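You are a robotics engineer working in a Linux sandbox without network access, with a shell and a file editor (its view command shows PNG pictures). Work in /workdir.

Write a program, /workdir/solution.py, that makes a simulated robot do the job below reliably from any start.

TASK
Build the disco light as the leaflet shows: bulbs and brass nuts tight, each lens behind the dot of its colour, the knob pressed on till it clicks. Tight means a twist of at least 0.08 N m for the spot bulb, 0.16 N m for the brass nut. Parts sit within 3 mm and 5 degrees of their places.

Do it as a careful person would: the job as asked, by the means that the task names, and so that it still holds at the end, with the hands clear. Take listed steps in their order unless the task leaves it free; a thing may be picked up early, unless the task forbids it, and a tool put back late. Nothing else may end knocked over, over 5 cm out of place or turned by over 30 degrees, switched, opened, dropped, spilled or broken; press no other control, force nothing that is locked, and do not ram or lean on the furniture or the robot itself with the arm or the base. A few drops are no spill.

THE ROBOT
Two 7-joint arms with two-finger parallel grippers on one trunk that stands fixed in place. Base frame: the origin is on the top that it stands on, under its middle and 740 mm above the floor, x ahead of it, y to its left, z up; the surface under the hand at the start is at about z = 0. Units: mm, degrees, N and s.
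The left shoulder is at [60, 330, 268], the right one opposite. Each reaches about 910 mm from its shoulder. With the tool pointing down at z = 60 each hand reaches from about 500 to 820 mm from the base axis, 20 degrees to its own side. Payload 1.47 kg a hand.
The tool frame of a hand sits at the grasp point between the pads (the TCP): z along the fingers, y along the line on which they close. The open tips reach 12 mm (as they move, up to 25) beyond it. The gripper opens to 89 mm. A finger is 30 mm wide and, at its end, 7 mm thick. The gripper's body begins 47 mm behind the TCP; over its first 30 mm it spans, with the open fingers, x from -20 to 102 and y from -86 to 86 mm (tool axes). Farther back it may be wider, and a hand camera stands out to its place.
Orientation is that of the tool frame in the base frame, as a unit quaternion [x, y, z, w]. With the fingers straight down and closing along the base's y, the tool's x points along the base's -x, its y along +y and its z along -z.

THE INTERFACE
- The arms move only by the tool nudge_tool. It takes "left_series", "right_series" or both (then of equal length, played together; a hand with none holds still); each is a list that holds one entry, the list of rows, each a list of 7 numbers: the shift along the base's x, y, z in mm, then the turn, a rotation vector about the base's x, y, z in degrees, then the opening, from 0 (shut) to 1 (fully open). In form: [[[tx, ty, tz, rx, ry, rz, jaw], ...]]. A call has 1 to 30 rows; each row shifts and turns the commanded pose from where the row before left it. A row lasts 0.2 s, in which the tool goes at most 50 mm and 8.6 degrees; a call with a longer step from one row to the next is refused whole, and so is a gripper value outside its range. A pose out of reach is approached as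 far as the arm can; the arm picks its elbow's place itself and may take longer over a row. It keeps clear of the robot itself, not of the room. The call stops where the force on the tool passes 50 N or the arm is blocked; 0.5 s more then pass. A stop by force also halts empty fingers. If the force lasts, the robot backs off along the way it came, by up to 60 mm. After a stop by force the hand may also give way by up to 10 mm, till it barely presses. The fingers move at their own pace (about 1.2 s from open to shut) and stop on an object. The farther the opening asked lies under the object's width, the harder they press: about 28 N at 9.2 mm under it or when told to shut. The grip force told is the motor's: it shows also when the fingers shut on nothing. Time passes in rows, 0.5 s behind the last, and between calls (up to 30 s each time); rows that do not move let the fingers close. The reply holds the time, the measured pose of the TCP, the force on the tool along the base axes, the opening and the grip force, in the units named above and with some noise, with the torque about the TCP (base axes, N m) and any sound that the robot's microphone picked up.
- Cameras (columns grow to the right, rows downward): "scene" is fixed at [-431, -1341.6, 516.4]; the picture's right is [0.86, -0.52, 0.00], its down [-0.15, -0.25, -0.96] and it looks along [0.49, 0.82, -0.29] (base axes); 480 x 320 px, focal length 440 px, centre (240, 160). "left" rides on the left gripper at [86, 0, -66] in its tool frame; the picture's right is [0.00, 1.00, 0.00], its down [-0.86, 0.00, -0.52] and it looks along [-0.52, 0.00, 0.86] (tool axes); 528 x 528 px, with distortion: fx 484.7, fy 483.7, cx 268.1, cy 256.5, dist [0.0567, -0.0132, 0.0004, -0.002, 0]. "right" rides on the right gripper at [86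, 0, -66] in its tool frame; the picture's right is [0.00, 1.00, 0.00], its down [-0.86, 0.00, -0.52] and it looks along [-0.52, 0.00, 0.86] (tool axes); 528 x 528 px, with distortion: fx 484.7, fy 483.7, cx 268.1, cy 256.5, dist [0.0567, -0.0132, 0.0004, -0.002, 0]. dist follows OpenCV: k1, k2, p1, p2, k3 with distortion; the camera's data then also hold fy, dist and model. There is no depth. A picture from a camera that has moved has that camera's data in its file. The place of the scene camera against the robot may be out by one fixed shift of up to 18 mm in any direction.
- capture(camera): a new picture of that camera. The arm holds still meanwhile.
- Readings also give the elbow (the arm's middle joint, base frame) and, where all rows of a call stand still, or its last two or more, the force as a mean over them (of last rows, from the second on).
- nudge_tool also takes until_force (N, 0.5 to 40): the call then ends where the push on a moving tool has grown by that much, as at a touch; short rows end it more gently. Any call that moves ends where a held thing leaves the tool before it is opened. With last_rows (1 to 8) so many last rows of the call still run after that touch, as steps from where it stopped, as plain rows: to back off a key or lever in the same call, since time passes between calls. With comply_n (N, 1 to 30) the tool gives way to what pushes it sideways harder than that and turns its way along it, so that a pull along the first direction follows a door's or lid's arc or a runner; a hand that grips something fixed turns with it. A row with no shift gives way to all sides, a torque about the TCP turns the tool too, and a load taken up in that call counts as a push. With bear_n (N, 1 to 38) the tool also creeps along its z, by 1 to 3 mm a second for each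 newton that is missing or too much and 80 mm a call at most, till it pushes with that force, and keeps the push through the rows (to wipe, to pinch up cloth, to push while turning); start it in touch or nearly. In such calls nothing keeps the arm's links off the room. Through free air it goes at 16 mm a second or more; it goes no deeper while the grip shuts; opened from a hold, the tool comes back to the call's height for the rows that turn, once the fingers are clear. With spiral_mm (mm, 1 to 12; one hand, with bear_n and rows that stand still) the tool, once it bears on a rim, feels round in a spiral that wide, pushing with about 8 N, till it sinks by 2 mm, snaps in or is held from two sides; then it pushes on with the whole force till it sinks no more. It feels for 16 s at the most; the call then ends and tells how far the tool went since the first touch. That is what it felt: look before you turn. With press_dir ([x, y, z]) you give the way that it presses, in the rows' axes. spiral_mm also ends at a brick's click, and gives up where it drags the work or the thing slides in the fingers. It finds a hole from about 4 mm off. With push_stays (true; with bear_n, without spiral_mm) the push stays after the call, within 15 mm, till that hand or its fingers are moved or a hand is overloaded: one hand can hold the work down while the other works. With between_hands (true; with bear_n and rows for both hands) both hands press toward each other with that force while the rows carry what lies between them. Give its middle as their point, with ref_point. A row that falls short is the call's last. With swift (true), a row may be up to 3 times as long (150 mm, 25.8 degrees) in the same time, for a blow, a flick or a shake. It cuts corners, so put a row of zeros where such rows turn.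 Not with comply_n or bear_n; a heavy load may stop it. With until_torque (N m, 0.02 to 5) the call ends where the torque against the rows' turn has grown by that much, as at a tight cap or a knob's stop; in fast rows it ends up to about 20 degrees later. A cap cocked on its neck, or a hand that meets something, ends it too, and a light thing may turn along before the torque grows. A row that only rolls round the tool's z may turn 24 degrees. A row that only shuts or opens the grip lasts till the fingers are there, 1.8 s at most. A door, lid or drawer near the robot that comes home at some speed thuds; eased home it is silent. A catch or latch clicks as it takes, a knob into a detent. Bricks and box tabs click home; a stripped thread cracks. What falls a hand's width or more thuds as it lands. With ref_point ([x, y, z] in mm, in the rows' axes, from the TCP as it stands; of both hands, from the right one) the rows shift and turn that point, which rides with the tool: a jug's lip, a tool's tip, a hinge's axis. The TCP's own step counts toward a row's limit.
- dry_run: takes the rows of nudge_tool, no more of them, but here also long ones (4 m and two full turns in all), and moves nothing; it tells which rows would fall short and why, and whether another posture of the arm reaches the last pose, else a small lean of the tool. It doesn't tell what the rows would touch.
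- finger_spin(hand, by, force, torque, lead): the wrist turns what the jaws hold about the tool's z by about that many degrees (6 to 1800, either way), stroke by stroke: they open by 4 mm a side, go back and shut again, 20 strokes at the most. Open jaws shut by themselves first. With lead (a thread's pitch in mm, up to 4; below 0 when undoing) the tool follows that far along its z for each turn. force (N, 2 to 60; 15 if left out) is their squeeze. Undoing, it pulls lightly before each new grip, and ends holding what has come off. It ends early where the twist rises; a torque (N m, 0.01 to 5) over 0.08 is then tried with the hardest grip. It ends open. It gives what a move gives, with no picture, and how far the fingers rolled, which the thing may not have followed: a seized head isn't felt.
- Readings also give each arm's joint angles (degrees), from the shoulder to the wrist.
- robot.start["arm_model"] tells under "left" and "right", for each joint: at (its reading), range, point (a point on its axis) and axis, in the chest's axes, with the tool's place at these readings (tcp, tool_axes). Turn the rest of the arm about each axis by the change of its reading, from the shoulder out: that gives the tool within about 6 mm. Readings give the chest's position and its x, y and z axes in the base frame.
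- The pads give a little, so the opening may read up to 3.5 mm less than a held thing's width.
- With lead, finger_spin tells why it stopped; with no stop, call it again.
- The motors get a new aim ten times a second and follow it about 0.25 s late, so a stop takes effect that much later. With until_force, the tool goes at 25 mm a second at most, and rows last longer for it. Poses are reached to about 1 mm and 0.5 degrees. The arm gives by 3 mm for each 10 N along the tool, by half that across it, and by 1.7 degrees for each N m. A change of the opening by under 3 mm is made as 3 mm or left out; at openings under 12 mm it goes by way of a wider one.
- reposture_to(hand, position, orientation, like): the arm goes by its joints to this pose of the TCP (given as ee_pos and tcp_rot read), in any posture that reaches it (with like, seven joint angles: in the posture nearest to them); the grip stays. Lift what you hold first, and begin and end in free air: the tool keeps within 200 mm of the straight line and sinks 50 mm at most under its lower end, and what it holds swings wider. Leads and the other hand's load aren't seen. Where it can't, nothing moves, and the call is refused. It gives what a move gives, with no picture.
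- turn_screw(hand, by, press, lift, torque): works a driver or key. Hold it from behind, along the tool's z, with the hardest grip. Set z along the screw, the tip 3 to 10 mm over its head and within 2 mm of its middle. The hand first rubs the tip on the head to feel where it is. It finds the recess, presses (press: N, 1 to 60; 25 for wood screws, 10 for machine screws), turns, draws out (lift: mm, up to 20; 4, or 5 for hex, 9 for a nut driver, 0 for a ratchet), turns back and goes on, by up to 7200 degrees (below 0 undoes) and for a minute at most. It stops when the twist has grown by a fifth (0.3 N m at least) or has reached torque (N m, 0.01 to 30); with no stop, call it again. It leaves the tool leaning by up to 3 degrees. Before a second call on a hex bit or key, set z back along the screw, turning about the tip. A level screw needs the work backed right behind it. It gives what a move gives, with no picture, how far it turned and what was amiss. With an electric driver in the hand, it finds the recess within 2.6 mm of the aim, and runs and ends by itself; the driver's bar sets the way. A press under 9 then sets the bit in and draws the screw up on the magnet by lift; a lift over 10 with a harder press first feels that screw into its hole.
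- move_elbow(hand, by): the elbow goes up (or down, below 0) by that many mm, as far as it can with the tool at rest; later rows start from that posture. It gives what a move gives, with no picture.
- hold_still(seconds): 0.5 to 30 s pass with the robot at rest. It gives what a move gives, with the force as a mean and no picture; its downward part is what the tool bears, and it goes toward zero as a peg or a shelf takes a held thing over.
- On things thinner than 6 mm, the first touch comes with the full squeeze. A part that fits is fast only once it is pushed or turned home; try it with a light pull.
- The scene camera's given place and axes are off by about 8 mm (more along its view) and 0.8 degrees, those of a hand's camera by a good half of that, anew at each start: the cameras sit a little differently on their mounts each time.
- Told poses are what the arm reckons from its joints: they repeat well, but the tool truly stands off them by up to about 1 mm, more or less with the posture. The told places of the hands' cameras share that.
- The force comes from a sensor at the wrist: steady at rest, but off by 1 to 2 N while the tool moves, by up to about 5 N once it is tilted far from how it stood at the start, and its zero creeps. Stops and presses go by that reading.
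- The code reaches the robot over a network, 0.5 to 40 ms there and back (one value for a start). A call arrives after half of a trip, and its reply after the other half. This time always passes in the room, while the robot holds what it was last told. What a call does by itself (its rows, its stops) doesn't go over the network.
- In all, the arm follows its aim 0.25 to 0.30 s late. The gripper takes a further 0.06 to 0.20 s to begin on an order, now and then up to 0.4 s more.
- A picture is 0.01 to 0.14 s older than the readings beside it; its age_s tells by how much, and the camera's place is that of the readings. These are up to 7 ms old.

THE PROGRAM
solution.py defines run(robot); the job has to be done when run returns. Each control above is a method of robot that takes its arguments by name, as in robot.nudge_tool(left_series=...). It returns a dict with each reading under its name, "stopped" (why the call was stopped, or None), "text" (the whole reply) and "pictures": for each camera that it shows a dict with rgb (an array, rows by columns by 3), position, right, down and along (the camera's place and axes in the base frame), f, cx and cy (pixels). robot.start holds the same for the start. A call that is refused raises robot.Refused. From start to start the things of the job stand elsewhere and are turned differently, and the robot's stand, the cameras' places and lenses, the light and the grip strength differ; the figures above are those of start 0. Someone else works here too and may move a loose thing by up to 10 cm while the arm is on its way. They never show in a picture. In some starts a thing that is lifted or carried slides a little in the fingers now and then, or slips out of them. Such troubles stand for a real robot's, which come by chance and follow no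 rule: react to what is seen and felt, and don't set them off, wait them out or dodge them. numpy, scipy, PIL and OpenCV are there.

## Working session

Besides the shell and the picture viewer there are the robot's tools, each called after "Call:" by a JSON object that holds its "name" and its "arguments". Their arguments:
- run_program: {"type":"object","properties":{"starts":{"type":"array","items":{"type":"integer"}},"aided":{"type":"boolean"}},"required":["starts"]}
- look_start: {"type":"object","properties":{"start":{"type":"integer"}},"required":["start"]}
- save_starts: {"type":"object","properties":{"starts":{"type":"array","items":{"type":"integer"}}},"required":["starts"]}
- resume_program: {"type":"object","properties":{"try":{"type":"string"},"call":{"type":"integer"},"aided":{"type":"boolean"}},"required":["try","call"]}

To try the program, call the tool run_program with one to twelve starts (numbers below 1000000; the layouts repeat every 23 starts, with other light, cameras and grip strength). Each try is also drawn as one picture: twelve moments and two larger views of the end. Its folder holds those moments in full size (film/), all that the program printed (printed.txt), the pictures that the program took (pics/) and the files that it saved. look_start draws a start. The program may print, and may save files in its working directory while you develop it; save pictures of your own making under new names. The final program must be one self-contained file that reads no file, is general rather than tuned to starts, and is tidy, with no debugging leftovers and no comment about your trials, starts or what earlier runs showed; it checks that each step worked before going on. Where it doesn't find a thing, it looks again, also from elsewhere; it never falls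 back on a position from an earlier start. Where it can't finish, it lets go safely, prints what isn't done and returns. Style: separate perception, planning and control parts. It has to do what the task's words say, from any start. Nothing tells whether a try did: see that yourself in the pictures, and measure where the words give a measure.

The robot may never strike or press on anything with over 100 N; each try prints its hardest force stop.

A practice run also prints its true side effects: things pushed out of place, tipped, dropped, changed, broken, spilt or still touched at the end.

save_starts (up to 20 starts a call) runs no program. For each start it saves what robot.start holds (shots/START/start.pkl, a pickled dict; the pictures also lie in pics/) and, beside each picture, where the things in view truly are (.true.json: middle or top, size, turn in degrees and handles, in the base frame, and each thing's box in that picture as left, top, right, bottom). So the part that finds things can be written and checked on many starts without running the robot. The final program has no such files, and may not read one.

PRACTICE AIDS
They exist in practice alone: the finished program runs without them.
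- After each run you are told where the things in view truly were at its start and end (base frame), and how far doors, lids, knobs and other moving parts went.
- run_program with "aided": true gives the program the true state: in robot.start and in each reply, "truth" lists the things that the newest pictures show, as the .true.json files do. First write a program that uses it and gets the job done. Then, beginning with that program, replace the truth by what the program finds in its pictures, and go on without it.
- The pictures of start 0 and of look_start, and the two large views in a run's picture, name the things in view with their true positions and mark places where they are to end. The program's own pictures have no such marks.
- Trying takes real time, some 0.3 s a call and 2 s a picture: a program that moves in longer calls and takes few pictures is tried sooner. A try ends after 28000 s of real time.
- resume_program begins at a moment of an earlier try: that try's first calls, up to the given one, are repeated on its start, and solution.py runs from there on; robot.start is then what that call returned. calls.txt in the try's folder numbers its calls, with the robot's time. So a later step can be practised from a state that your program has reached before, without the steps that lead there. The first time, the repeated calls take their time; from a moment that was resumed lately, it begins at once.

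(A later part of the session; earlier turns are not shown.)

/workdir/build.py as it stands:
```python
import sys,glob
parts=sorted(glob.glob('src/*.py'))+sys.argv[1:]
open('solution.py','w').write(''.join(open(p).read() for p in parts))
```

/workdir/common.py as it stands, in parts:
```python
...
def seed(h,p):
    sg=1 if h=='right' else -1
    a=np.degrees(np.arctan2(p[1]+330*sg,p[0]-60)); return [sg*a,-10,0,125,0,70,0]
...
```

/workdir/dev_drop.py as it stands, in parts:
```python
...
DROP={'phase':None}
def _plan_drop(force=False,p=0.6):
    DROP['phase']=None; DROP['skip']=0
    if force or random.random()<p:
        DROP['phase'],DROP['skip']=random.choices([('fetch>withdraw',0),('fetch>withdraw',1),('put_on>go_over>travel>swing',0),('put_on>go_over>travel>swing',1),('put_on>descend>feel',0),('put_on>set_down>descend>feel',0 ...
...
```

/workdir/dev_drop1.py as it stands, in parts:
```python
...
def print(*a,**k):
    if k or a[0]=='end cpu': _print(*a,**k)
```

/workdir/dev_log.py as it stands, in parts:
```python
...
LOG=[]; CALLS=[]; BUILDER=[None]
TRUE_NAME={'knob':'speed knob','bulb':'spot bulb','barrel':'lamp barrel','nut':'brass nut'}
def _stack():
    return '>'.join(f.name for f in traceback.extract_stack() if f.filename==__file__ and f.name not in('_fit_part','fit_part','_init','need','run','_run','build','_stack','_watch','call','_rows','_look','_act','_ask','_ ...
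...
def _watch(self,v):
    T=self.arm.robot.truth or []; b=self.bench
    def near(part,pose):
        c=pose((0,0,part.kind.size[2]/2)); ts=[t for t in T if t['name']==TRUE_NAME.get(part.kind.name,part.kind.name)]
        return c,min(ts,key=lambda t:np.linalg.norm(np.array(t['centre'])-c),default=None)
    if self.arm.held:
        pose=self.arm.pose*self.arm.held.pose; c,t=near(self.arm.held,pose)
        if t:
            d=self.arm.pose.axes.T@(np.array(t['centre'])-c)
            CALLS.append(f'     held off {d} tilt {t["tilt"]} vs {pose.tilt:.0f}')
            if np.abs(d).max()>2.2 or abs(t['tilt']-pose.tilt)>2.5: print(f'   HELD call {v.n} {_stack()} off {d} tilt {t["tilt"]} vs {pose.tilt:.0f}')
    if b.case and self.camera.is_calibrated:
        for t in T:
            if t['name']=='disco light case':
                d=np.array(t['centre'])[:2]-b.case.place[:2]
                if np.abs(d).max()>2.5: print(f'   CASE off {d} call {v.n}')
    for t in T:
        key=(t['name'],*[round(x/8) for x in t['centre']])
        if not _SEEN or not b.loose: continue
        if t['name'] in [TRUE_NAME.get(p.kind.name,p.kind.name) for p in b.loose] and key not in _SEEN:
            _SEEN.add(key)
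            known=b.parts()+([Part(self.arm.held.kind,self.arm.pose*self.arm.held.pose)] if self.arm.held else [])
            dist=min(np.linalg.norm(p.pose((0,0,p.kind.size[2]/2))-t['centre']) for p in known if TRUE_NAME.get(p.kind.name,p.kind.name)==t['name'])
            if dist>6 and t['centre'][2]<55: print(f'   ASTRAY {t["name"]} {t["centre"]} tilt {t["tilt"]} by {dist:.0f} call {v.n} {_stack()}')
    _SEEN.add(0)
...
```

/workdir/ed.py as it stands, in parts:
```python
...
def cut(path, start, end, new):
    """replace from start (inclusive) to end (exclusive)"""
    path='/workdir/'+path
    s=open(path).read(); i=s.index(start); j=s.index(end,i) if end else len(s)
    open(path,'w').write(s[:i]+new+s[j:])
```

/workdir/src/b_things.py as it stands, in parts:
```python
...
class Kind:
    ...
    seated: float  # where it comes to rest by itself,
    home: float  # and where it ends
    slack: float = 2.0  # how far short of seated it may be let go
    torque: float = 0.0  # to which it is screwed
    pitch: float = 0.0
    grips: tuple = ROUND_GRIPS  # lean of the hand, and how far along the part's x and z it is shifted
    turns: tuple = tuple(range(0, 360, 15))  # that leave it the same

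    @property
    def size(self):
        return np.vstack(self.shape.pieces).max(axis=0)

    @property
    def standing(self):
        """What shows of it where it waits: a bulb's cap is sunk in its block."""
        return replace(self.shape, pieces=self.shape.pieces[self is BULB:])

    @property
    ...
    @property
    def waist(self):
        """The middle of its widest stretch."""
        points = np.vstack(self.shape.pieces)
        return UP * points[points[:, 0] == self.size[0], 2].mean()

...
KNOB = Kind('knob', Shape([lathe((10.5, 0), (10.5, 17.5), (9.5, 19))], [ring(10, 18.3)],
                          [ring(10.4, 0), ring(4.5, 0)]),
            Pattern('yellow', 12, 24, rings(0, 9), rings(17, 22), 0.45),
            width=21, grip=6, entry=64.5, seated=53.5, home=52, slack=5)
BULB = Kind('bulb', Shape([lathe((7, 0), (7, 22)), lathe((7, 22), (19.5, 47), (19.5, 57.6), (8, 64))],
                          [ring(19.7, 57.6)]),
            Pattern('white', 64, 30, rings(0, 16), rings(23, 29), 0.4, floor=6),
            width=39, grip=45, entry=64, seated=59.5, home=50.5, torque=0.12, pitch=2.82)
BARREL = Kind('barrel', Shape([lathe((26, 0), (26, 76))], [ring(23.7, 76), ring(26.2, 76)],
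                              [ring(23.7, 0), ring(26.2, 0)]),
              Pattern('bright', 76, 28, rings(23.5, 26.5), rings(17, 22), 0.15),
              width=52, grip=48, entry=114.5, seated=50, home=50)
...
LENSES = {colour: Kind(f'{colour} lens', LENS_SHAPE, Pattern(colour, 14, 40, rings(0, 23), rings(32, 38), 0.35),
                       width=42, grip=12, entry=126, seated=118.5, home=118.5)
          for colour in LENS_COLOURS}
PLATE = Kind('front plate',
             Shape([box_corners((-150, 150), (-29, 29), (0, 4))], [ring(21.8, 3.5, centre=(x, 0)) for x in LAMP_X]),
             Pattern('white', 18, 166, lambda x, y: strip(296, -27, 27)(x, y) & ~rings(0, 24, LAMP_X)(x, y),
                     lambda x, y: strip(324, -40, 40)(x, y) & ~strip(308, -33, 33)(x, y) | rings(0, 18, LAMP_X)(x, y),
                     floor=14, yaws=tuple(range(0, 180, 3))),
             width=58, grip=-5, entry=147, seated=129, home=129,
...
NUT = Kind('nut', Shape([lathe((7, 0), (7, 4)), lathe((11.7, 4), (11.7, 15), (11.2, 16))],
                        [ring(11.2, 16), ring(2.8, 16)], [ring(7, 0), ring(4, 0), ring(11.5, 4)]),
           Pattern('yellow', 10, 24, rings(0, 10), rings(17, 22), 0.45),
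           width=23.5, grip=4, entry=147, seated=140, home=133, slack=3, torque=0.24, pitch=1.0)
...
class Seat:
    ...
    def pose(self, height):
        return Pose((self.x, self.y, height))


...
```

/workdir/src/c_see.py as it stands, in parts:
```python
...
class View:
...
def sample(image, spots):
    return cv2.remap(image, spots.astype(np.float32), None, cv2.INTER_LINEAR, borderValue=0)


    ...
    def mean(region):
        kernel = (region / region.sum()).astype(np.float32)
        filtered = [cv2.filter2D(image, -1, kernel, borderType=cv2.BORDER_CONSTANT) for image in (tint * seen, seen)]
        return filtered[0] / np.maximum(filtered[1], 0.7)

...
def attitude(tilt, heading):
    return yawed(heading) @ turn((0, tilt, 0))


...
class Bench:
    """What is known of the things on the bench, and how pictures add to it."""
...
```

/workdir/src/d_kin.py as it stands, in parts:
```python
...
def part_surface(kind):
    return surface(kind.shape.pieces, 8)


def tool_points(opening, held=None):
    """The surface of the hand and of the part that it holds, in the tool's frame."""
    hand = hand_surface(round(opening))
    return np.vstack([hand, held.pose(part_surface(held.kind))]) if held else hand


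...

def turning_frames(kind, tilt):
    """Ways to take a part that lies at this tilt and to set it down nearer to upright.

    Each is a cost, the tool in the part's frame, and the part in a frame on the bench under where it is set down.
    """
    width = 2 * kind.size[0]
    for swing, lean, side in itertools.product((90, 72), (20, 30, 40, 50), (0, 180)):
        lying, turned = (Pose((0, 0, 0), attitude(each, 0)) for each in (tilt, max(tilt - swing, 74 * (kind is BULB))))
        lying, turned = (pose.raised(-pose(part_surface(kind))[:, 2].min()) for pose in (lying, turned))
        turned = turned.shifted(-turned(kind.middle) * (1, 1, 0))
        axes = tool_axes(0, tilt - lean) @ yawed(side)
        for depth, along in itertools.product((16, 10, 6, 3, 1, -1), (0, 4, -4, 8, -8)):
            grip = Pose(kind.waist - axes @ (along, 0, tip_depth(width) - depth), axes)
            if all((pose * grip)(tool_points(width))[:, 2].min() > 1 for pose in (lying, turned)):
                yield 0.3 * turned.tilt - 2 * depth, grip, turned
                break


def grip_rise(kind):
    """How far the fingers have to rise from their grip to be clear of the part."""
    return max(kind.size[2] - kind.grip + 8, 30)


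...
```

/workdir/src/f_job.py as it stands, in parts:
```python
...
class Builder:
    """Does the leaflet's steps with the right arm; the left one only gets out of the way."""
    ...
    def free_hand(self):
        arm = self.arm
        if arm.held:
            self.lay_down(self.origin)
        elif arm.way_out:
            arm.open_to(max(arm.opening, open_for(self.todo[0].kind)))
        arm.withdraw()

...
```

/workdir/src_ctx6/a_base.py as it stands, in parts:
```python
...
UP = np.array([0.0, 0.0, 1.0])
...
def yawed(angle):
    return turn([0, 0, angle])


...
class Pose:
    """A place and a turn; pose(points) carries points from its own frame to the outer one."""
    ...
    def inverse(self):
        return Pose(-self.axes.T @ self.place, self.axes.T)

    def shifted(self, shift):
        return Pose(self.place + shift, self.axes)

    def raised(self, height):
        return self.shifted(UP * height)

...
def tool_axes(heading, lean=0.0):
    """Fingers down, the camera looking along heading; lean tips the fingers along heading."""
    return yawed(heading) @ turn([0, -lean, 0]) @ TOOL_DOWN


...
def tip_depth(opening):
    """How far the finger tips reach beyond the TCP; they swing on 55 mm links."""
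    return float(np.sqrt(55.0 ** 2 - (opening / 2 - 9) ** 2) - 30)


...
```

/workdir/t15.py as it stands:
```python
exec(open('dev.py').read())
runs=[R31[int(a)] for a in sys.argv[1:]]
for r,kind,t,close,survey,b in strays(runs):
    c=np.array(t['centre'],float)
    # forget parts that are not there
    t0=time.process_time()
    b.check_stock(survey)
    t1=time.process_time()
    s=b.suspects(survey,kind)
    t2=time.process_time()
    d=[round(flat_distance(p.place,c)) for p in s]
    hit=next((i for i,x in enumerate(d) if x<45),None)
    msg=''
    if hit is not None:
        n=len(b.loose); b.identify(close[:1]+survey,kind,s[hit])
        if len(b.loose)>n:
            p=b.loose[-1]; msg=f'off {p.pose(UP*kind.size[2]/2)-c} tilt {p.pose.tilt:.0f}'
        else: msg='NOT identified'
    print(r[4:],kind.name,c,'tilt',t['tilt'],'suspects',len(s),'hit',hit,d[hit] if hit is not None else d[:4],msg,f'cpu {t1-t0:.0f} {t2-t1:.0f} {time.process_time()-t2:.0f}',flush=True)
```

```bash
cd /workdir && cat t14.py; cat > e1.py <<'E'
from ed import *
f='src/d_kin.py'
cut(f,'def turning_frames','def grip_rise','''def turning_frames(kind, tilt):
    """Ways to take a part that lies at this tilt and to set it down nearer to upright.

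    Each is a cost, the tool in the part's frame, and the part in a frame on the bench under where it is let go.
    """
    width = 2 * kind.size[0]
    waist, stretch = kind.widest.mean(), np.ptp(kind.widest)
    for swing, lean, side in itertools.product((90, 72), (20, 30, 40, 50), (0, 180)):
        lying, turned = (Pose((0, 0, 0), attitude(each, 0)) for each in (tilt, max(tilt - swing, 74 * (kind is BULB))))
        lying, turned = (pose.raised(-pose(part_surface(kind))[:, 2].min()) for pose in (lying, turned))
        turned = turned.shifted(-turned(kind.middle) * (1, 1, 0))
        axes, frames = tool_axes(0, tilt - lean) @ yawed(side), []
        for depth, along, share in itertools.product((16, 10, 6, 4, 2), (0, 4, -4, 8, -8, 11, -11), (0, 0.27, -0.27)):
            grip = Pose((waist + share * stretch) * UP - axes @ (along, 0, tip_depth(width) - depth), axes)
            short, fall = (max(1.2 - (pose * grip)(tool_points(width))[:, 2].min(), 0) for pose in (lying, turned))
            if not short and fall < 6:
                cost = 0.3 * turned.tilt + 60 / depth + 4 * fall + 0.3 * (abs(along) + abs(share * stretch))
                frames.append((cost, grip, turned.raised(fall)))
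        yield from sorted(frames, key=lambda frame: frame[0])[:1]


''')
cut('src/b_things.py','''    def waist(self):''','''    @property
    def patch''','''    def widest(self):
        """The heights at which it is widest."""
        points = np.vstack(self.shape.pieces)
        return points[points[:, 0] == self.size[0], 2]

''')
E
python3 e1.py; cat > t14.py <<'E'
exec(open('dev.py').read())
for kind,tilts in ((NUT,(180,108,90)),(KNOB,(180,90)),(BARREL,(90,)),(LENSES['red'],(180,141,113)),(BULB,(180,152,109))):
    for tilt in tilts:
        t0=time.time(); F=sorted(turning_frames(kind,tilt),key=lambda f:f[0])
        print(kind.name,tilt,f'{time.time()-t0:.1f}s')
        for c,g,t in F[:8:2]:
            w=g.inverse()(kind.widest.mean()*UP); lean=lambda p:np.degrees(np.arctan2(p.axes[0,2],-p.axes[2,2]))
            print(f'   cost {c:.0f} along {w[0]:.0f} depth {tip_depth(2*kind.size[0])-w[2]:.0f} lean {lean(Pose((0,0,0),attitude(tilt,0))*g):.0f}->{lean(t*g):.0f} tilt {t.tilt:.0f} fall {t(part_surface(kind))[:,2].min():.1f}')
E
python3 t14.py
```

```text
exec(open('dev.py').read())
for k,t in ((NUT,180),(NUT,90),(KNOB,180),(KNOB,90),(LENSES['red'],180),(LENSES['red'],113),(BARREL,90),(BULB,180),(BULB,110)):
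    print(k.name,t,[(round(c),round(tn.tilt)) for c,g,tn in turning_frames(k,t)])
nut 180 0.1s
   cost 59 along -13 depth 2 lean -50->22 tilt 108 fall 1.9
   cost 67 along 10 depth 2 lean -40->32 tilt 108 fall 4.2
   cost 76 along -5 depth -1 lean -30->42 tilt 108 fall 2.9
nut 108 0.1s
   cost 34 along -5 depth 2 lean -50->22 tilt 36 fall 1.3
   cost 45 along 3 depth 1 lean -30->42 tilt 36 fall 0.8
   cost 46 along -8 depth 2 lean -20->70 tilt 18 fall 1.9
   cost 47 along 1 depth 1 lean -40->32 tilt 36 fall 0.9
nut 90 0.1s
   cost 27 along -6 depth 2 lean -50->22 tilt 18 fall 0.7
   cost 37 along 3 depth 1 lean -30->42 tilt 18 fall 0.2
   cost 39 along -2 depth 0 lean -40->32 tilt 18 fall 0.3
   cost 40 along 9 depth -0 lean -50->22 tilt 18 fall 0.0
knob 180 0.1s
   cost 47 along -9 depth -0 lean -20->70 tilt 90 fall 0.0
   cost 47 along -2 depth 2 lean -20->52 tilt 108 fall 0.5
   cost 49 along 3 depth 0 lean -40->32 tilt 108 fall 0.0
   cost 50 along -2 depth -0 lean -30->42 tilt 108 fall 0.0
knob 90 0.1s
   cost 24 along -8 depth 2 lean -50->22 tilt 18 fall 0.9
   cost 30 along 4 depth 1 lean -40->32 tilt 18 fall 1.4
   cost 38 along 0 depth -0 lean -30->42 tilt 18 fall 0.1
   cost 43 along -8 depth 0 lean -20->70 tilt 0 fall 2.6
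barrel 90 0.1s
   cost 4 along 0 depth 16 lean -20->70 tilt 0 fall 0.0
   cost 4 along 0 depth 16 lean -40->50 tilt 0 fall 0.0
   cost 4 along 0 depth 16 lean -50->40 tilt 0 fall 0.0
   cost 9 along 0 depth 16 lean -20->52 tilt 18 fall 0.0
red lens 180 0.1s
   cost 33 along 0 depth 10 lean -20->70 tilt 90 fall 0.0
   cost 33 along 0 depth 10 lean -40->50 tilt 90 fall 0.0
   cost 33 along -0 depth 10 lean -50->40 tilt 90 fall 0.0
   cost 38 along -5 depth 15 lean -50->22 tilt 108 fall 0.0
red lens 141 0.1s
   cost 20 along -4 depth 16 lean -20->70 tilt 51 fall 0.0
   cost 21 along 0 depth 10 lean -40->50 tilt 51 fall 0.0
   cost 22 along 4 depth 10 lean -50->40 tilt 51 fall 0.0
   cost 24 along 0 depth 16 lean -20->52 tilt 69 fall 0.0
red lens 113 0.1s
   cost 14 along -5 depth 10 lean -30->60 tilt 23 fall 0.0
   cost 14 along 5 depth 10 lean -50->40 tilt 23 fall 0.0
   cost 17 along 0 depth 6 lean -50->40 tilt 23 fall 0.0
   cost 18 along 0 depth 10 lean -30->42 tilt 41 fall 0.0
bulb 180 0.1s
   cost 38 along 1 depth 4 lean -30->60 tilt 90 fall 0.0
   cost 39 along -6 depth 4 lean -50->40 tilt 90 fall 0.0
   cost 43 along 2 depth 2 lean -40->50 tilt 90 fall 0.0
   cost 43 along -1 depth 4 lean -30->42 tilt 108 fall 0.0
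bulb 152 0.1s
   cost 29 along 2 depth 8 lean -20->58 tilt 74 fall 0.0
   cost 32 along -8 depth 10 lean -50->22 tilt 80 fall 0.0
   cost 33 along -2 depth 4 lean -30->48 tilt 74 fall 0.0
   cost 33 along -3 depth 5 lean -40->38 tilt 74 fall 0.0
bulb 109 0.1s
   cost 28 along -6 depth 17 lean -50->-15 tilt 74 fall 0.0
   cost 28 along 0 depth 10 lean -20->15 tilt 74 fall 0.0
   cost 28 along 0 depth 10 lean -30->5 tilt 74 fall 0.0
   cost 28 along 0 depth 10 lean -40->-5 tilt 74 fall 0.0
```

```bash
cd /workdir && cat > dev_drop2.py <<'E'
_fit1=Builder.fit_part; CHOSEN={}
def _fit_part(self,seat):
    if not CHOSEN:
        random.seed(time.time()+self.arm.robot.start['right_joint angles'][0])
        CHOSEN.update({s:False for s in self.todo})
        for s in [random.choice(self.todo[-2:])]+random.sample(self.todo[:-2],2): CHOSEN[s]=True
    if CHOSEN[seat]: CHOSEN[seat]=False; _plan_drop(force=True)
    return _fit1(self,seat)
Builder.fit_part=_fit_part
_build0=Builder.build
def _build(self):
    while self.todo:
        try: _build0(self)
        except Setback:
            seat=self.todo.pop(0); print('GIVEUP',seat.kind.name); DROP['phase']=None
            if seat.kind is BARREL: self.todo=[s for s in self.todo if not ('lens' in s.kind.name and s.x==seat.x)]
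            if seat.kind is PLATE: self.todo=[]
            if self.todo:
                try: self.free_hand()
                except Setback: return
Builder.build=_build
E
cat >> dev_log.py <<'E'
_ident0=Bench.identify
def _identify(self,views,kind,rough):
    n=len(self.loose); _ident0(self,views,kind,rough); msg=f'   inspect {kind.name} {np.round(rough.place)} {len(views)} views: '
    if len(self.loose)>n:
        p=self.loose[-1]; c=p.pose(UP*kind.size[2]/2); ts=[t for l in LOG[-len(views):] for t in l['truth'] or [] if t['name']==TRUE_NAME.get(kind.name,kind.name)]
        t=min(ts,key=lambda t:np.linalg.norm(t['centre']-c),default=None)
        msg+=f'z {c[2]:.0f} tilt {p.pose.tilt:.0f}'+(f' ({t["tilt"]}) off {np.linalg.norm(t["centre"]-c):.1f}' if t else '')
    else: msg+='nothing'
    CALLS.append(msg); print(msg)
Bench.identify=_identify
E
python3 - <<'E'
import re
p='/workdir/dev_log.py'; s=open(p).read()
s=s.replace("if dist>6 and t['centre'][2]<55: print(f'   ASTRAY {t[\"name\"]} {t[\"centre\"]} tilt {t[\"tilt\"]} by {dist:.0f} call {v.n} {_stack()}')","if dist>6 and t['centre'][2]<55: print(f'   ASTRAY {t[\"name\"]} {t[\"centre\"]} tilt {t[\"tilt\"]} by {dist:.0f} call {v.n}')")
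open(p,'w').write(s)
E
python3 build.py dev_log.py dev_drop.py dev_drop2.py && python3 -c "import solution"
```

```text
(no output)
```

Call:
{"name": "run_program", "arguments": {"starts": [27,29,31,33,36,38], "aided": true}}

```text
start 27: the program ran to its end; ended at 1263 s after 545 calls; force stops 6, the hardest at 89 N; side effects: none; picture: runs/032_start27/film.png
truly, at the start (base frame, mm): disco light case middle [256.0, -251.0, 73.0], turned -80.0 degrees; lamp barrel middle [359.0, -476.0, 38.0], turned 5.0 degrees; red lens middle [149.0, -600.0, 14.0], turned 8.0 degrees; lamp barrel middle [361.0, -552.0, 38.0], turned 8.0 degrees; green lens middle [274.0, -465.0, 14.0], turned 2.0 degrees; lamp barrel middle [403.0, -635.0, 38.0], turned 3.0 degrees; blue lens middle [278.0, -597.0, 14.0], turned 17.0 degrees; front plate middle [448.0, 100.0, 16.0], turned -112.0 degrees; spot bulb middle [186.0, 119.0, 38.0], turned -4.0 degrees; spot bulb middle [182.0, 59.0, 38.0], turned -4.0 degrees; brass nut middle [155.0, -514.0, 8.0], turned -29.0 degrees; brass nut middle [79.0, -538.0, 8.0], turned 18.0 degrees; speed knob middle [214.0, -465.0, 10.0], turned 15.0 degrees; plate rest middle [448.0, 100.0, 7.0], turned -112.0 degrees; leaflet middle [567.0, -344.0, 133.0], turned -91.0 degrees; bulb block middle [182.0, 59.0, 13.0], turned -94.0 degrees
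truly, at the end (base frame, mm): disco light case middle [256.0, -251.0, 73.0], turned -80.0 degrees; lamp barrel middle [152.0, -710.0, 38.0], turned -63.0 degrees; red lens middle [149.0, -600.0, 14.0], turned 8.0 degrees; lamp barrel middle [276.0, -248.0, 88.0], turned 114.0 degrees; green lens middle [274.0, -465.0, 14.0], turned 2.0 degrees; lamp barrel middle [289.0, -322.0, 88.0], turned 23.0 degrees; blue lens middle [278.0, -597.0, 14.0], turned 17.0 degrees; front plate middle [448.0, 100.0, 16.0], turned -112.0 degrees; spot bulb middle [263.0, -174.0, 82.0], turned -30.0 degrees; brass nut middle [155.0, -514.0, 8.0], turned -29.0 degrees; brass nut middle [79.0, -538.0, 8.0], turned 18.0 degrees; speed knob middle [221.0, -295.0, 62.0], turned 78.0 degrees; leaflet middle [567.0, -344.0, 133.0], turned -91.0 degrees; plate rest middle [448.0, 100.0, 7.0], turned -112.0 degrees; filter packet middle [670.0, 280.0, 15.0], turned -85.0 degrees
>inspect>look_from>travel call 492
   inspect barrel [-194. -176.   26.] 6 views: nothing
! 540 t=1257.5 repos _build>survey>inspect>look_from>travel>swing p=[723.7, 2.1, 230.6] F=[-2.5, -1.0, 3.0] w=88.4 g=0.0 q=[30, 48, -2, 52, -8, 65, 20]  stopped (right hand): the force on the tool passed its limit at 50 N (the readings are from after the stop); the commanded pose is now the measured one
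   SETBACK ('the arm was stopped on its way',) _build>survey>inspect>look_from>travel>swing call 540
! 541 t=1258.7 repos _build>survey>look_from>travel>swing p=[722.8, -34.3, 238.2] F=[-1.2, -1.8, 0.8] w=88.4 g=0.1 q=[28, 43, -3, 59, -9, 64, 19]  stopped (right hand): the force on the tool passed its limit at 56 N (the readings are from after the stop); the commanded pose is now the measured one
   SETBACK ('the arm was stopped on its way',) _build>survey>look_from>travel>swing call 541
GIVEUP barrel
! 542 t=1260.0 nudge _build>make_room>move p=[723.6, -25.8, 303.8] F=[0.9, -1.3, 0.8] w=88.4 g=0.1 q=[29, 47, -2, 42, -8, 76, 19]  stopped in row 5 (right hand): the force on the tool passed its limit at 89 N (the readings are from after the stop); the commanded pose is now the measured one
   SETBACK ('the hand was stopped on its way',) _build>make_room>move call 542
GIVEUP blue lens
! 543 t=1261.0 nudge _build>make_room>move p=[728.8, -18.8, 310.2] F=[0.4, -0.4, 1.5] w=88.4 g=0.0 q=[30, 45, -3, 46, -8, 71, 22]  stopped in row 2 (right hand): the force on the tool passed its limit at 68 N (the readings are from after the stop); the commanded pose is now the measured one
   SETBACK ('the hand was stopped on its way',) _build>make_room>move call 543
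GIVEUP green lens
! 544 t=1261.9 nudge _build>make_room>move p=[727.3, -17.9, 310.2] F=[-4.6, -2.0, 2.7] w=88.4 g=0.1 q=[29, 48, -3, 40, -8, 76, 21]  stopped in row 2 (right hand): the force on the tool passed its limit at 62 N (the readings are from after the stop); the commanded pose is now the measured one
   SETBACK ('the hand was stopped on its way',) _build>make_room>move call 544
GIVEUP front plate
! 545 t=1263.0 repos stand_down>travel>swing p=[727.7, -44.9, 314.5] F=[0.7, -0.9, 1.0] w=88.4 g=0.1 q=[28, 42, -3, 48, -9, 72, 20]  stopped (right hand): the force on the tool passed its limit at 50 N (the readings are from after the stop); the commanded pose is now the measured one
   SETBACK ('the arm was stopped on its way',) stand_down>travel>swing call 545
Stopped: the arm was stopped on its way
end cpu 499 pictures 160

start 29: the program ran to its end; ended at 2079 s after 924 calls; force stops 0; side effects: none; picture: runs/032_start29/film.png
truly, at the start (base frame, mm): disco light case middle [291.0, -254.0, 73.0], turned -83.0 degrees; lamp barrel middle [427.0, -450.0, 38.0], turned 11.0 degrees; red lens middle [250.0, -650.0, 14.0], turned 2.0 degrees; lamp barrel middle [391.0, -542.0, 38.0], turned -24.0 degrees; green lens middle [275.0, -472.0, 14.0], turned -4.0 degrees; lamp barrel middle [421.0, -627.0, 38.0], turned -16.0 degrees; blue lens middle [249.0, -572.0, 14.0], turned -1.0 degrees; front plate middle [397.0, 90.0, 16.0], turned -111.0 degrees; spot bulb middle [220.0, 92.0, 38.0], turned -20.0 degrees; spot bulb middle [199.0, 36.0, 38.0], turned -20.0 degrees; spot bulb middle [178.0, -20.0, 38.0], turned -20.0 degrees; brass nut middle [130.0, -435.0, 8.0], turned 15.0 degrees; brass nut middle [138.0, -530.0, 8.0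], turned -18.0 degrees; speed knob middle [174.0, -364.0, 10.0], turned -19.0 degrees; bulb block middle [199.0, 36.0, 13.0], turned -110.0 degrees; plate rest middle [397.0, 90.0, 7.0], turned -111.0 degrees
truly, at the end (base frame, mm): disco light case middle [291.0, -253.0, 73.0], turned -83.0 degrees; lamp barrel middle [320.0, -325.0, 88.0], turned 6.0 degrees; red lens middle [303.0, -177.0, 132.0], turned 140.0 degrees; lamp barrel middle [311.0, -251.0, 88.0], turned 60.0 degrees; green lens middle [312.0, -251.0, 132.0], turned 51.0 degrees; lamp barrel middle [303.0, -176.0, 88.0], turned 75.0 degrees; blue lens middle [320.0, -325.0, 132.0], turned 57.0 degrees; front plate middle [311.0, -252.0, 131.0], turned -83.0 degrees; brass nut middle [296.0, -117.0, 141.0], turned -17.0 degrees; brass nut middle [326.0, -385.0, 141.0], turned 70.0 degrees; speed knob middle [206.0, -534.0, 11.0], turned -91.0 degrees
93 (92) off 0.7
   hard knob _build>make_ready>fetch      station [ 215.92 -534.16   10.9 ] lean 53 spin 0 cost 69
   SETBACK ('the hand was stopped on its way',) _build>make_ready>fetch>descend>feel call 109
   hard knob _build>make_ready>fetch      station [ 216.27 -534.19   11.5 ] lean 53 spin 0 cost 62
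   SETBACK ('the hand was stopped on its way',) _build>make_ready>fetch>descend>feel call 146
   hard knob _build>make_ready>fetch      station [ 216.08 -534.     11.2 ] lean 53 spin 0 cost 65
   SETBACK ('the hand was stopped on its way',) _build>make_ready>fetch>descend>feel call 185
   hard knob _build>make_ready>fetch      station [ 216.2  -534.03   11.45] lean 53 spin 0 cost 63
   SETBACK ('the hand was stopped on its way',) _build>make_ready>fetch>descend>feel call 223
   inspect knob [ 206. -534.   10.] 6 views: z 11 tilt 93 (92) off 0.6
   hard knob _build>make_ready>fetch      station [ 215.89 -534.22   11.07] lean 53 spin 0 cost 68
   SETBACK ('the hand was stopped on its way',) _build>make_ready>fetch>descend>feel call 278
GIVEUP knob
! 579 t=1147.6 nudge _build>put_on>go_over>travel>swing p=[372.4, -476.0, 194.6] F=[0.3, -0.1, -1.1] w=45.6 g=0.0 q=[-30, -22, 5, 144, 2, 58, 14] {'heard': 'thud'} 
DROP red lens put_on>go_over>travel>swing call 579 at [ 372.4 -476.   194.6] thud
   SETBACK ('the red lens slipped out of the fingers',) _build>put_on>go_over>travel>swing call 580
   inspect red lens [ 323. -559.   14.] 6 views: z 15 tilt 0 (0) off 0.8
DROP nut fetch>withdraw call 684 at [ 141.1 -536.9   88.7] None
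   SETBACK ('the nut slipped out of the fingers',) _build>fetch>withdraw>move call 685
   ASTRAY brass nut [98.0, -535.0, 8.0] tilt 180 by 105 call 690
   inspect nut [ 100. -535.    8.] 6 views: z 8 tilt 179 (180) off 0.4
   HELD call 744 _build>put_on>aim_again off [2.57 0.31 2.26] tilt 1 vs 0
   hold nut call 744 [ 0.    0.   -3.25 -0.    0.   -0.  ]
   hard nut _build>make_ready>fetch      station [  98.1  -534.85   15.63] lean 159 spin 0 cost 101
   inspect nut [  90. -710.   12.] 6 views: z 12 tilt 90 (90) off 0.8
   hard nut _build>make_ready>fetch      station [ 107.71 -710.28   11.88] lean 40 spin 0 cost 52
   inspect nut [  90. -710.   12.] 6 views: z 8 tilt 0 (0) off 0.3
! 908 t=2041.5 finge _build>screw_down>screw p=[326.2, -384.5, 161.5] F=[-0.2, -0.2, -0.3] w=35.6 g=0.1 q=[-34, -39, 22, 160, 16, 58, 66] {'fingers rolled': 680.0, 'strokes': 6} it turns too hard, or the strokes slip, at about 0.19 N m
end cpu 493 pictures 239

start 31: the program ran to its end; ended at 2536 s after 1116 calls; force stops 0; side effects: none; picture: runs/032_start31/film.png
truly, at the start (base frame, mm): disco light case middle [286.0, -248.0, 73.0], turned -79.0 degrees; lamp barrel middle [376.0, -473.0, 38.0], turned 7.0 degrees; red lens middle [164.0, -567.0, 14.0], turned -20.0 degrees; lamp barrel middle [350.0, -556.0, 38.0], turned -4.0 degrees; green lens middle [275.0, -465.0, 14.0], turned 0.0 degrees; lamp barrel middle [444.0, -618.0, 38.0], turned 5.0 degrees; blue lens middle [267.0, -569.0, 14.0], turned -7.0 degrees; front plate middle [327.0, 104.0, 16.0], turned -87.0 degrees; spot bulb middle [123.0, 98.0, 38.0], turned 13.0 degrees; spot bulb middle [136.0, 39.0, 38.0], turned 13.0 degrees; brass nut middle [128.0, -473.0, 8.0], turned 15.0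 degrees; brass nut middle [94.0, -585.0, 8.0], turned -29.0 degrees; speed knob middle [160.0, -416.0, 10.0], turned 29.0 degrees; leaflet middle [532.0, -170.0, 133.0], turned -98.0 degrees; plate rest middle [327.0, 104.0, 7.0], turned -87.0 degrees; bulb block middle [136.0, 39.0, 13.0], turned -77.0 degrees
truly, at the end (base frame, mm): disco light case middle [286.0, -248.0, 73.0], turned -79.0 degrees; lamp barrel middle [319.0, -318.0, 88.0], turned 22.0 degrees; red lens middle [293.0, -170.0, 132.0], turned 73.0 degrees; lamp barrel middle [305.0, -244.0, 88.0], turned 103.0 degrees; lamp barrel middle [292.0, -170.0, 88.0], turned 97.0 degrees; blue lens middle [320.0, -319.0, 132.0], turned 47.0 degrees; front plate middle [306.0, -244.0, 131.0], turned -79.0 degrees; brass nut middle [331.0, -377.0, 141.0], turned 84.0 degrees; brass nut middle [280.0, -111.0, 141.0], turned 10.0 degrees; speed knob middle [252.0, -293.0, 62.0], turned 81.0 degrees
gers',) _build>put_on>go_over>travel>swing call 411
! 478 t=953.2 nudge _build>fetch>withdraw>move p=[325.7, 104.5, 145.5] F=[0.7, 0.6, 0.5] w=46.8 g=0.0 q=[54, 13, 5, 115, -1, 52, -34]  stopped in row 3 (right hand): the held thing left the tool; the commanded pose is now the measured one
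   SETBACK ('the front plate slipped out of the fingers',) _build>fetch>withdraw>move call 478
   inspect front plate [322. 104.  16.] 17 views: z 16 tilt 0 (0) off 0.5
   hold front plate call 555 [-0.49  0.    0.87 -0.   -1.8   0.  ]
   SETBACK ('the front plate does not go on',) _build>put_on call 559
   inspect front plate [323. 105.  16.] 17 views: z 16 tilt 0 (0) off 1.3
   hold front plate call 640 [-0.44  0.    0.84 -0.   -1.67 -0.  ]
   SETBACK ('the front plate does not go on',) _build>put_on call 644
   inspect front plate [323. 105.  16.] 17 views: z 16 tilt 0 (0) off 0.9
   hold front plate call 727 [ 0.09  0.    0.4   0.   -1.63 -0.  ]
   SETBACK ('the front plate does not go on',) _build>put_on call 731
   inspect front plate [323. 105.  16.] 17 views: z 16 tilt 0 (0) off 0.5
! 889 t=1918.2 nudge _build>fetch>withdraw>move p=[145.3, -506.9, 142.6] F=[0.0, 0.0, -0.3] w=12.4 g=0.0 q=[-64, -32, 0, 159, 0, 73, 0]  stopped in row 3 (right hand): the held thing left the tool; the commanded pose is now the measured one
   SETBACK ('the nut slipped out of the fingers',) _build>fetch>withdraw>move call 889
   inspect nut [ 202. -504.    8.] 6 views: z 7 tilt 179 (180) off 1.0
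   hard nut _build>make_ready>fetch      station [ 199.26 -504.52   15.23] lean 139 spin 0 cost 97
   inspect nut [ 240. -660.   12.] 6 views: z 12 tilt 89 (90) off 1.2
   hard nut _build>make_ready>fetch      station [ 224.4  -655.29   11.75] lean 39 spin 0 cost 51
   inspect nut [ 240. -660.   12.] 6 views: z 8 tilt 0 (0) off 0.7
! 1013 t=2204.3 repos _build>put_on>go_over>travel>swing p=[333.6, -525.0, 215.2] F=[0.2, 0.8, 0.6] w=21.2 g=1.5 q=[-35, -26, 0, 144, 0, 62, -10] {'heard': 'thud'} 
! 1014 t=2204.9 repos _build>put_on>go_over>travel>swing p=[333.6, -525.0, 215.0] F=[0.1, 0.4, 0.1] w=12.4 g=0.0 q=[-35, -26, -1, 144, 0, 62, -10]  stopped (right hand): the held thing left the tool; the commanded pose is now the measured one
DROP nut put_on>go_over>travel>swing call 1015 at [ 332.  -479.7  230.6] None
   SETBACK ('the nut slipped out of the fingers',) _build>put_on>go_over>travel>swing call 1016
   inspect nut [ 331. -523.    8.] 6 views: z 8 tilt 0 (0) off 1.0
end cpu 622 pictures 274

start 33: the program ran to its end; ended at 1812 s after 771 calls; force stops 0; side effects: none; picture: runs/032_start33/film.png
truly, at the start (base frame, mm): disco light case middle [334.0, -255.0, 73.0], turned -99.0 degrees; lamp barrel middle [352.0, -470.0, 38.0], turned 4.0 degrees; red lens middle [191.0, -531.0, 14.0], turned 24.0 degrees; lamp barrel middle [375.0, -560.0, 38.0], turned -4.0 degrees; green lens middle [275.0, -465.0, 14.0], turned 0.0 degrees; lamp barrel middle [404.0, -665.0, 38.0], turned -2.0 degrees; blue lens middle [291.0, -543.0, 14.0], turned 1.0 degrees; front plate middle [300.0, 109.0, 16.0], turned -99.0 degrees; spot bulb middle [141.0, -11.0, 38.0], turned 6.0 degrees; spot bulb middle [148.0, -71.0, 38.0], turned 6.0 degrees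; spot bulb middle [154.0, -131.0, 38.0], turned 6.0 degrees; brass nut middle [103.0, -491.0, 8.0], turned 28.0 degrees; brass nut middle [206.0, -599.0, 8.0], turned 39.0 degrees; speed knob middle [156.0, -338.0, 10.0], turned 27.0 degrees; leaflet middle [560.0, -292.0, 133.0], turned -94.0 degrees; plate rest middle [300.0, 109.0, 7.0], turned -99.0 degrees
truly, at the end (base frame, mm): disco light case middle [334.0, -255.0, 73.0], turned -99.0 degrees; lamp barrel middle [365.0, -184.0, 88.0], turned 69.0 degrees; red lens middle [365.0, -184.0, 132.0], turned 116.0 degrees; lamp barrel middle [354.0, -258.0, 88.0], turned 68.0 degrees; green lens middle [353.0, -258.0, 132.0], turned -49.0 degrees; lamp barrel middle [343.0, -332.0, 88.0], turned 75.0 degrees; blue lens middle [342.0, -332.0, 132.0], turned 53.0 degrees; front plate middle [353.0, -259.0, 131.0], turned -99.0 degrees; brass nut middle [333.0, -392.0, 141.0], turned 19.0 degrees; brass nut middle [374.0, -125.0, 141.0], turned 77.0 degrees; speed knob middle [287.0, -286.0, 62.0], turned 39.0 degrees
   hard knob _build>fetch      station [ 156.32 -338.42    0.  ] lean 25 spin 0 cost 100
! 94 t=154.7 nudge _build>put_on>go_over>travel>swing p=[257.8, -85.5, 203.2] F=[0.4, -0.3, -0.2] w=42.5 g=0.1 q=[56, -30, -5, 149, -2, 61, -13] {'heard': 'thud'} 
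DROP bulb put_on>go_over>travel>swing call 94 at [257.8 -85.5 203.2] thud
   SETBACK ('the bulb slipped out of the fingers',) _build>put_on>go_over>travel>swing call 95
   ASTRAY spot bulb [258.0, -81.0, 32.0] tilt 180 by 111 call 100
   inspect bulb [256. -80.  20.] 6 views: z 32 tilt 180 (180) off 0.7
   hard bulb _build>make_ready>fetch      station [258.58 -81.31  63.64] lean 160 spin 330 cost 58
   inspect bulb [140.  90.  20.] 6 views: z 15 tilt 75 (74) off 0.7
   ASTRAY lamp barrel [461.0, -680.0, 38.0] tilt 0 by 58 call 314
   SETBACK ('the barrel is not where it was',) _build>fetch call 314
   inspect barrel [ 461. -681.   38.] 6 views: z 38 tilt 0 (0) off 0.7
DROP green lens put_on>go_over>travel>swing call 472 at [ 351.7 -309.2  241.8] None
   SETBACK ('the green lens slipped out of the fingers',) _build>put_on>go_over>travel>swing call 473
   inspect green lens [ 334. -374.  144.] 6 views: z 157 tilt 15 (14) off 0.5
! 605 t=1232.6 nudge _build>put_on>go_over>travel>swing p=[310.4, -538.9, 172.1] F=[-0.1, -0.4, 0.0] w=27.5 g=0.0 q=[-47, -25, 7, 150, 4, 54, 10] {'heard': 'thud'} 
DROP nut put_on>go_over>travel>swing call 605 at [ 310.4 -538.9  172.1] thud
   SETBACK ('the nut slipped out of the fingers',) _build>put_on>go_over>travel>swing call 606
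   ASTRAY brass nut [248.0, -645.0, 8.0] tilt 0 by 212 call 610
   inspect nut [ 248. -645.    8.] 6 views: z 8 tilt 0 (0) off 0.6
end cpu 399 pictures 184

start 36: the program ran to its end; ended at 2790 s after 1159 calls; force stops 0; side effects: none; picture: runs/032_start36/film.png
truly, at the start (base frame, mm): disco light case middle [318.0, -186.0, 73.0], turned -44.0 degrees; lamp barrel middle [543.0, -248.0, 38.0], turned 31.0 degrees; red lens middle [539.0, -531.0, 14.0], turned 53.0 degrees; lamp barrel middle [609.0, -308.0, 38.0], turned 74.0 degrees; green lens middle [305.0, -374.0, 14.0], turned 34.0 degrees; lamp barrel middle [708.0, -335.0, 38.0], turned 83.0 degrees; blue lens middle [478.0, -421.0, 14.0], turned 40.0 degrees; front plate middle [127.0, 112.0, 16.0], turned -40.0 degrees; spot bulb middle [40.0, -158.0, 38.0], turned 59.0 degrees; spot bulb middle [91.0, -189.0, 38.0], turned 59.0 degrees; spot bulb middle [142.0, -220.0, 38.0], turned 59.0 degrees; brass nut middle [361.0, -447.0, 8.0], turned 8.0 degrees; brass nut middle [373.0, -529.0, 8.0], turned 54.0 degrees; speed knob middle [225.0, -359.0, 10.0], turned 8.0 degrees; leaflet middle [529.0, 67.0, 133.0], turned -52.0 degrees; plate rest middle [127.0, 112.0, 7.0], turned -40.0 degrees
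truly, at the end (base frame, mm): disco light case middle [318.0, -186.0, 73.0], turned -44.0 degrees; lamp barrel middle [386.0, -224.0, 88.0], turned 18.0 degrees; red lens middle [278.0, -120.0, 132.0], turned 122.0 degrees; lamp barrel middle [332.0, -171.0, 88.0], turned 58.0 degrees; green lens middle [332.0, -172.0, 132.0], turned 91.0 degrees; lamp barrel middle [278.0, -120.0, 88.0], turned 100.0 degrees; blue lens middle [386.0, -224.0, 132.0], turned 69.0 degrees; front plate middle [331.0, -171.0, 131.0], turned -44.0 degrees; brass nut middle [429.0, -265.0, 141.0], turned -29.0 degrees; brass nut middle [234.0, -79.0, 141.0], turned 34.0 degrees; speed knob middle [316.0, -243.0, 62.0], turned 34.0 degrees; filter packet middle [205.0, 460.0, 15.0], turned -40.0 degrees
K ('the barrel slipped out of the fingers',) _build>put_on>go_over>travel>swing call 426
   ASTRAY lamp barrel [533.0, -252.0, 38.0] tilt 0 by 11 call 430
   ASTRAY lamp barrel [620.0, -234.0, 26.0] tilt 90 by 77 call 430
   inspect barrel [ 533. -251.   38.] 6 views: z 38 tilt 0 (0) off 0.8
   inspect barrel [ 540. -532.   26.] 6 views: nothing
   inspect barrel [ 624. -232.   26.] 6 views: z 26 tilt 90 (90) off 0.4
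   inspect red lens [ 538. -531.   14.] 6 views: z 14 tilt 0 (0) off 0.7
   inspect barrel [ 340. -610.   26.] 6 views: nothing
   SETBACK ('the barrel is not to be seen',) _build>make_ready call 590
   inspect barrel [  40. -156.   26.] 6 views: nothing
   inspect barrel [ 72. 290.  26.] 11 views: nothing
   inspect barrel [ 142. -222.   26.] 4 views: nothing
   SETBACK ('there is no clear way',) _build>survey>inspect>look_from>travel call 641
   inspect barrel [  60. -148.   52.] 6 views: nothing
   inspect barrel [ 388. -298.   52.] 6 views: nothing
   inspect barrel [ 446. -236.   52.] 6 views: nothing
   SETBACK ('there is no clear way',) _build>survey>inspect>look_from>travel call 714
   SETBACK ('there is no clear way',) _build>survey>inspect>look_from>travel call 740
   inspect barrel [-140. -268.   26.] 6 views: nothing
   inspect barrel [ 342. -613.   38.] 6 views: z 38 tilt 0 (180) off 0.5
   ASTRAY lamp barrel [403.0, -670.0, 38.0] tilt 180 by 83 call 806
   SETBACK ('the barrel is not where it was',) _build>fetch call 806
   inspect barrel [ 402. -669.   38.] 6 views: z 37 tilt 0 (180) off 0.7
   HELD call 857 _build>fetch off [ 0.56  0.29 -0.51] tilt 180 vs 0
   HELD call 863 _build>put_on>aim_again off [ 0.74  0.12 -1.17] tilt 180 vs 0
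   HELD call 866 _build>put_on>aim_again off [ 0.04  0.   -1.09] tilt 180 vs 0
! 988 t=2227.4 nudge _build>put_on>go_over>travel>swing p=[383.5, -354.9, 170.9] F=[-0.3, 0.3, -0.2] w=28.1 g=0.0 q=[-10, -25, 6, 151, 3, 54, 10] {'heard': 'thud'} 
DROP nut put_on>go_over>travel>swing call 988 at [ 383.5 -354.9  170.9] thud
   SETBACK ('the nut slipped out of the fingers',) _build>put_on>go_over>travel>swing call 989
   ASTRAY brass nut [372.0, -402.0, 8.0] tilt 0 by 126 call 993
   inspect nut [ 372. -401.    8.] 6 views: z 7 tilt 0 (0) off 0.7
! 1142 t=2752.0 finge _build>screw_down>screw p=[429.6, -264.9, 162.2] F=[-0.3, 0.5, -0.2] w=35.5 g=0.1 q=[-7, -13, 17, 142, 5, 52, 118] {'fingers rolled': 680.0, 'strokes': 6} it turns too hard, or the strokes slip, at about 0.22 N m
end cpu 1078 pictures 338

start 38: the program ran to its end; ended at 2497 s after 1134 calls; force stops 0; side effects: none; picture: runs/032_start38/film.png
truly, at the start (base frame, mm): disco light case middle [273.0, -246.0, 73.0], turned -81.0 degrees; lamp barrel middle [407.0, -473.0, 38.0], turned 9.0 degrees; red lens middle [163.0, -574.0, 14.0], turned 36.0 degrees; lamp barrel middle [354.0, -560.0, 38.0], turned 0.0 degrees; green lens middle [287.0, -469.0, 14.0], turned -16.0 degrees; lamp barrel middle [358.0, -672.0, 38.0], turned -21.0 degrees; blue lens middle [281.0, -544.0, 14.0], turned 0.0 degrees; front plate middle [368.0, 126.0, 16.0], turned -94.0 degrees; spot bulb middle [220.0, 4.0, 38.0], turned 32.0 degrees; brass nut middle [191.0, -507.0, 8.0], turned -7.0 degrees; brass nut middle [90.0, -531.0, 8.0], turned -35.0 degrees; speed knob middle [122.0, -401.0, 10.0], turned -36.0 degrees; leaflet middle [587.0, -221.0, 133.0], turned -79.0 degrees; plate rest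 middle [368.0, 126.0, 7.0], turned -94.0 degrees; bulb block middle [188.0, 54.0, 13.0], turned -58.0 degrees
truly, at the end (base frame, mm): disco light case middle [273.0, -245.0, 73.0], turned -81.0 degrees; lamp barrel middle [294.0, -242.0, 88.0], turned 85.0 degrees; red lens middle [282.0, -169.0, 132.0], turned 127.0 degrees; lamp barrel middle [305.0, -316.0, 88.0], turned 16.0 degrees; green lens middle [294.0, -243.0, 132.0], turned 24.0 degrees; lamp barrel middle [282.0, -169.0, 88.0], turned -71.0 degrees; blue lens middle [305.0, -317.0, 132.0], turned 53.0 degrees; front plate middle [293.0, -243.0, 131.0], turned -81.0 degrees; brass nut middle [314.0, -376.0, 141.0], turned 126.0 degrees; brass nut middle [273.0, -109.0, 141.0], turned -45.0 degrees; speed knob middle [238.0, -289.0, 62.0], turned 9.0 degrees
ng p=[358.0, -671.6, 191.2] F=[0.0, 0.2, -0.3] w=40.5 g=0.0 q=[-44, -1, -5, 124, 0, 57, 0]  stopped (right hand): the held thing left the tool; the commanded pose is now the measured one
   SETBACK ('the barrel slipped out of the fingers',) _build>put_on>go_over>travel>swing call 619
   inspect barrel [ 422. -618.   26.] 6 views: z 26 tilt 90 (90) off 0.4
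   inspect barrel [ 390. -510.   26.] 6 views: z 38 tilt 0 (180) off 0.7
   HELD call 698 _build>fetch off [-0.16 -0.33 -0.41] tilt 180 vs 0
   HELD call 704 _build>put_on>aim_again off [-0.76  0.06 -0.13] tilt 180 vs 0
   HELD call 707 _build>put_on>aim_again off [ 0.13  0.31 -0.02] tilt 180 vs 0
! 803 t=1619.1 nudge _build>fetch>withdraw>move p=[367.7, 126.5, 74.2] F=[0.1, 0.1, -0.1] w=47.2 g=0.0 q=[54, 26, 3, 108, -2, 46, -28]  stopped in row 1 (right hand): the held thing left the tool; the commanded pose is now the measured one
   SETBACK ('the front plate slipped out of the fingers',) _build>fetch>withdraw>move call 803
   inspect front plate [368. 127.  16.] 17 views: z 16 tilt 0 (0) off 0.6
   HELD call 893 _build>put_on>aim_again off [1.56 0.13 2.85] tilt 1 vs 0
   hold nut call 893 [ 0.   -0.   -4.05 -0.    0.    0.  ]
! 956 t=2005.4 nudge _build>put_on>go_over>travel>swing p=[282.2, -465.9, 207.0] F=[-0.1, 0.2, 0.1] w=27.6 g=0.0 q=[-38, -33, 4, 149, 4, 74, 8] {'heard': 'thud'} 
DROP nut put_on>go_over>travel>swing call 956 at [ 282.2 -465.9  207. ] thud
   SETBACK ('the nut slipped out of the fingers',) _build>put_on>go_over>travel>swing call 957
986 reposture_to _build>survey>inspect>look_from>travel>swing REFUSED it found no way there; nothing moved {'hand': 'right', 'position': [94.46822479929928, -493.76922566257764, 149.84504533088995], 'like': [-84.22802608332283, -80.56503736748019, -0.9709075425681232, 179.90951219968278, 4.194800032492015, 75.94314213926026, 132.41318872557372], 'orientation': [0.3223820187695216, 0.94468381316936
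   SETBACK ('the robot refused a move: it found no way there; nothing moved',) _build>survey>inspect>look_from>travel>swing call 986
   inspect nut [ 142. -531.    8.] 6 views: z 7 tilt 179 (180) off 0.7
   hard nut _build>make_ready>fetch      station [ 140.87 -530.42   15.38] lean 159 spin 30 cost 109
   inspect nut [ 240. -660.   12.] 6 views: z 11 tilt 90 (90) off 0.8
   hard nut _build>make_ready>fetch      station [ 225.22 -668.41   11.24] lean 40 spin 0 cost 57
   inspect nut [ 240. -660.   12.] 6 views: z 7 tilt 0 (0) off 0.7
end cpu 824 pictures 318
```

```bash
cd /workdir; grep -v "^!" runs/032_start27/printed.txt | cut -c1-150 | head -50; sed -n '/^53[4-9] /p;/^54[0-1] /p' runs/032_start27/spy.txt | cut -c1-220
```

```text
   hold bulb call 183 [-0.   -0.   -2.13 -0.   -0.    0.  ]
DROP barrel fetch>withdraw call 223 at [ 402.2 -635.5  107.9] None
   SETBACK ('the barrel slipped out of the fingers',) _build>fetch>withdraw>move call 224
   inspect barrel [ 403. -634.   38.] 6 views: z 38 tilt 0 (0) off 1.0
   SETBACK ('the barrel slipped out of the fingers',) _build>fetch>withdraw>move call 325
   inspect barrel [ 338. -534.   26.] 6 views: z 26 tilt 90 (90) off 0.8
   inspect barrel [ 140. -710.   26.] 6 views: nothing
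   SETBACK ('the barrel is not to be seen',) _build>make_ready call 397
   inspect barrel [188. 116.  26.] 6 views: nothing
   inspect barrel [182.  -2.  26.] 6 views: nothing
   inspect barrel [ 72. 284.  26.] 11 views: nothing
   inspect barrel [ 340. -364.   52.] 6 views: nothing
   SETBACK ('the barrel is not to be seen',) _build>make_ready call 464
   SETBACK ('there is no clear way',) _build>survey>inspect>look_from>travel call 492
   inspect barrel [-194. -176.   26.] 6 views: nothing
   SETBACK ('the arm was stopped on its way',) _build>survey>inspect>look_from>travel>swing call 540
   SETBACK ('the arm was stopped on its way',) _build>survey>look_from>travel>swing call 541
GIVEUP barrel
   SETBACK ('the hand was stopped on its way',) _build>make_room>move call 542
GIVEUP blue lens
   SETBACK ('the hand was stopped on its way',) _build>make_room>move call 543
GIVEUP green lens
   SETBACK ('the hand was stopped on its way',) _build>make_room>move call 544
GIVEUP front plate
   SETBACK ('the arm was stopped on its way',) stand_down>travel>swing call 545
Stopped: the arm was stopped on its way
end cpu 499 pictures 160
534 capture _build>survey>inspect>look_from>look
535 t=1224.8 repos _build>survey>inspect>look_from>travel>swing p=[-164.5, -228.8, 167.5] F=[0.9, 0.3, -0.1] w=88.4 g=0.0 q=[158, -50, 2, 168, -4, 57, -138]  
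536 capture _build>survey>inspect>look_from>look
537 t=1251.2 repos _build>survey>inspect>look_from>travel>swing p=[-63.5, -130.4, 223.4] F=[1.0, 0.1, 0.2] w=88.4 g=0.0 q=[122, -54, 1, 159, -1, 71, -141]  
538 t=1252.6 repos _build>survey>inspect>look_from>travel>swing p=[66.7, -120.3, 280.8] F=[1.1, 0.2, 0.1] w=88.4 g=0.0 q=[88, -56, 0, 150, 0, 86, -143]  
539 t=1255.3 repos _build>survey>inspect>look_from>travel>swing p=[371.9, 85.8, 362.4] F=[1.1, -0.6, 0.7] w=88.4 g=0.1 q=[57, 2, -2, 95, -4, 75, -54]  
540 t=1257.5 repos _build>survey>inspect>look_from>travel>swing p=[723.7, 2.1, 230.6] F=[-2.5, -1.0, 3.0] w=88.4 g=0.0 q=[30, 48, -2, 52, -8, 65, 20]  stopped (right hand): the force on the tool passed its limit at 50 N 
541 t=1258.7 repos _build>survey>look_from>travel>swing p=[722.8, -34.3, 238.2] F=[-1.2, -1.8, 0.8] w=88.4 g=0.1 q=[28, 43, -3, 59, -9, 64, 19]  stopped (right hand): the force on the tool passed its limit at 56 N (the r
```

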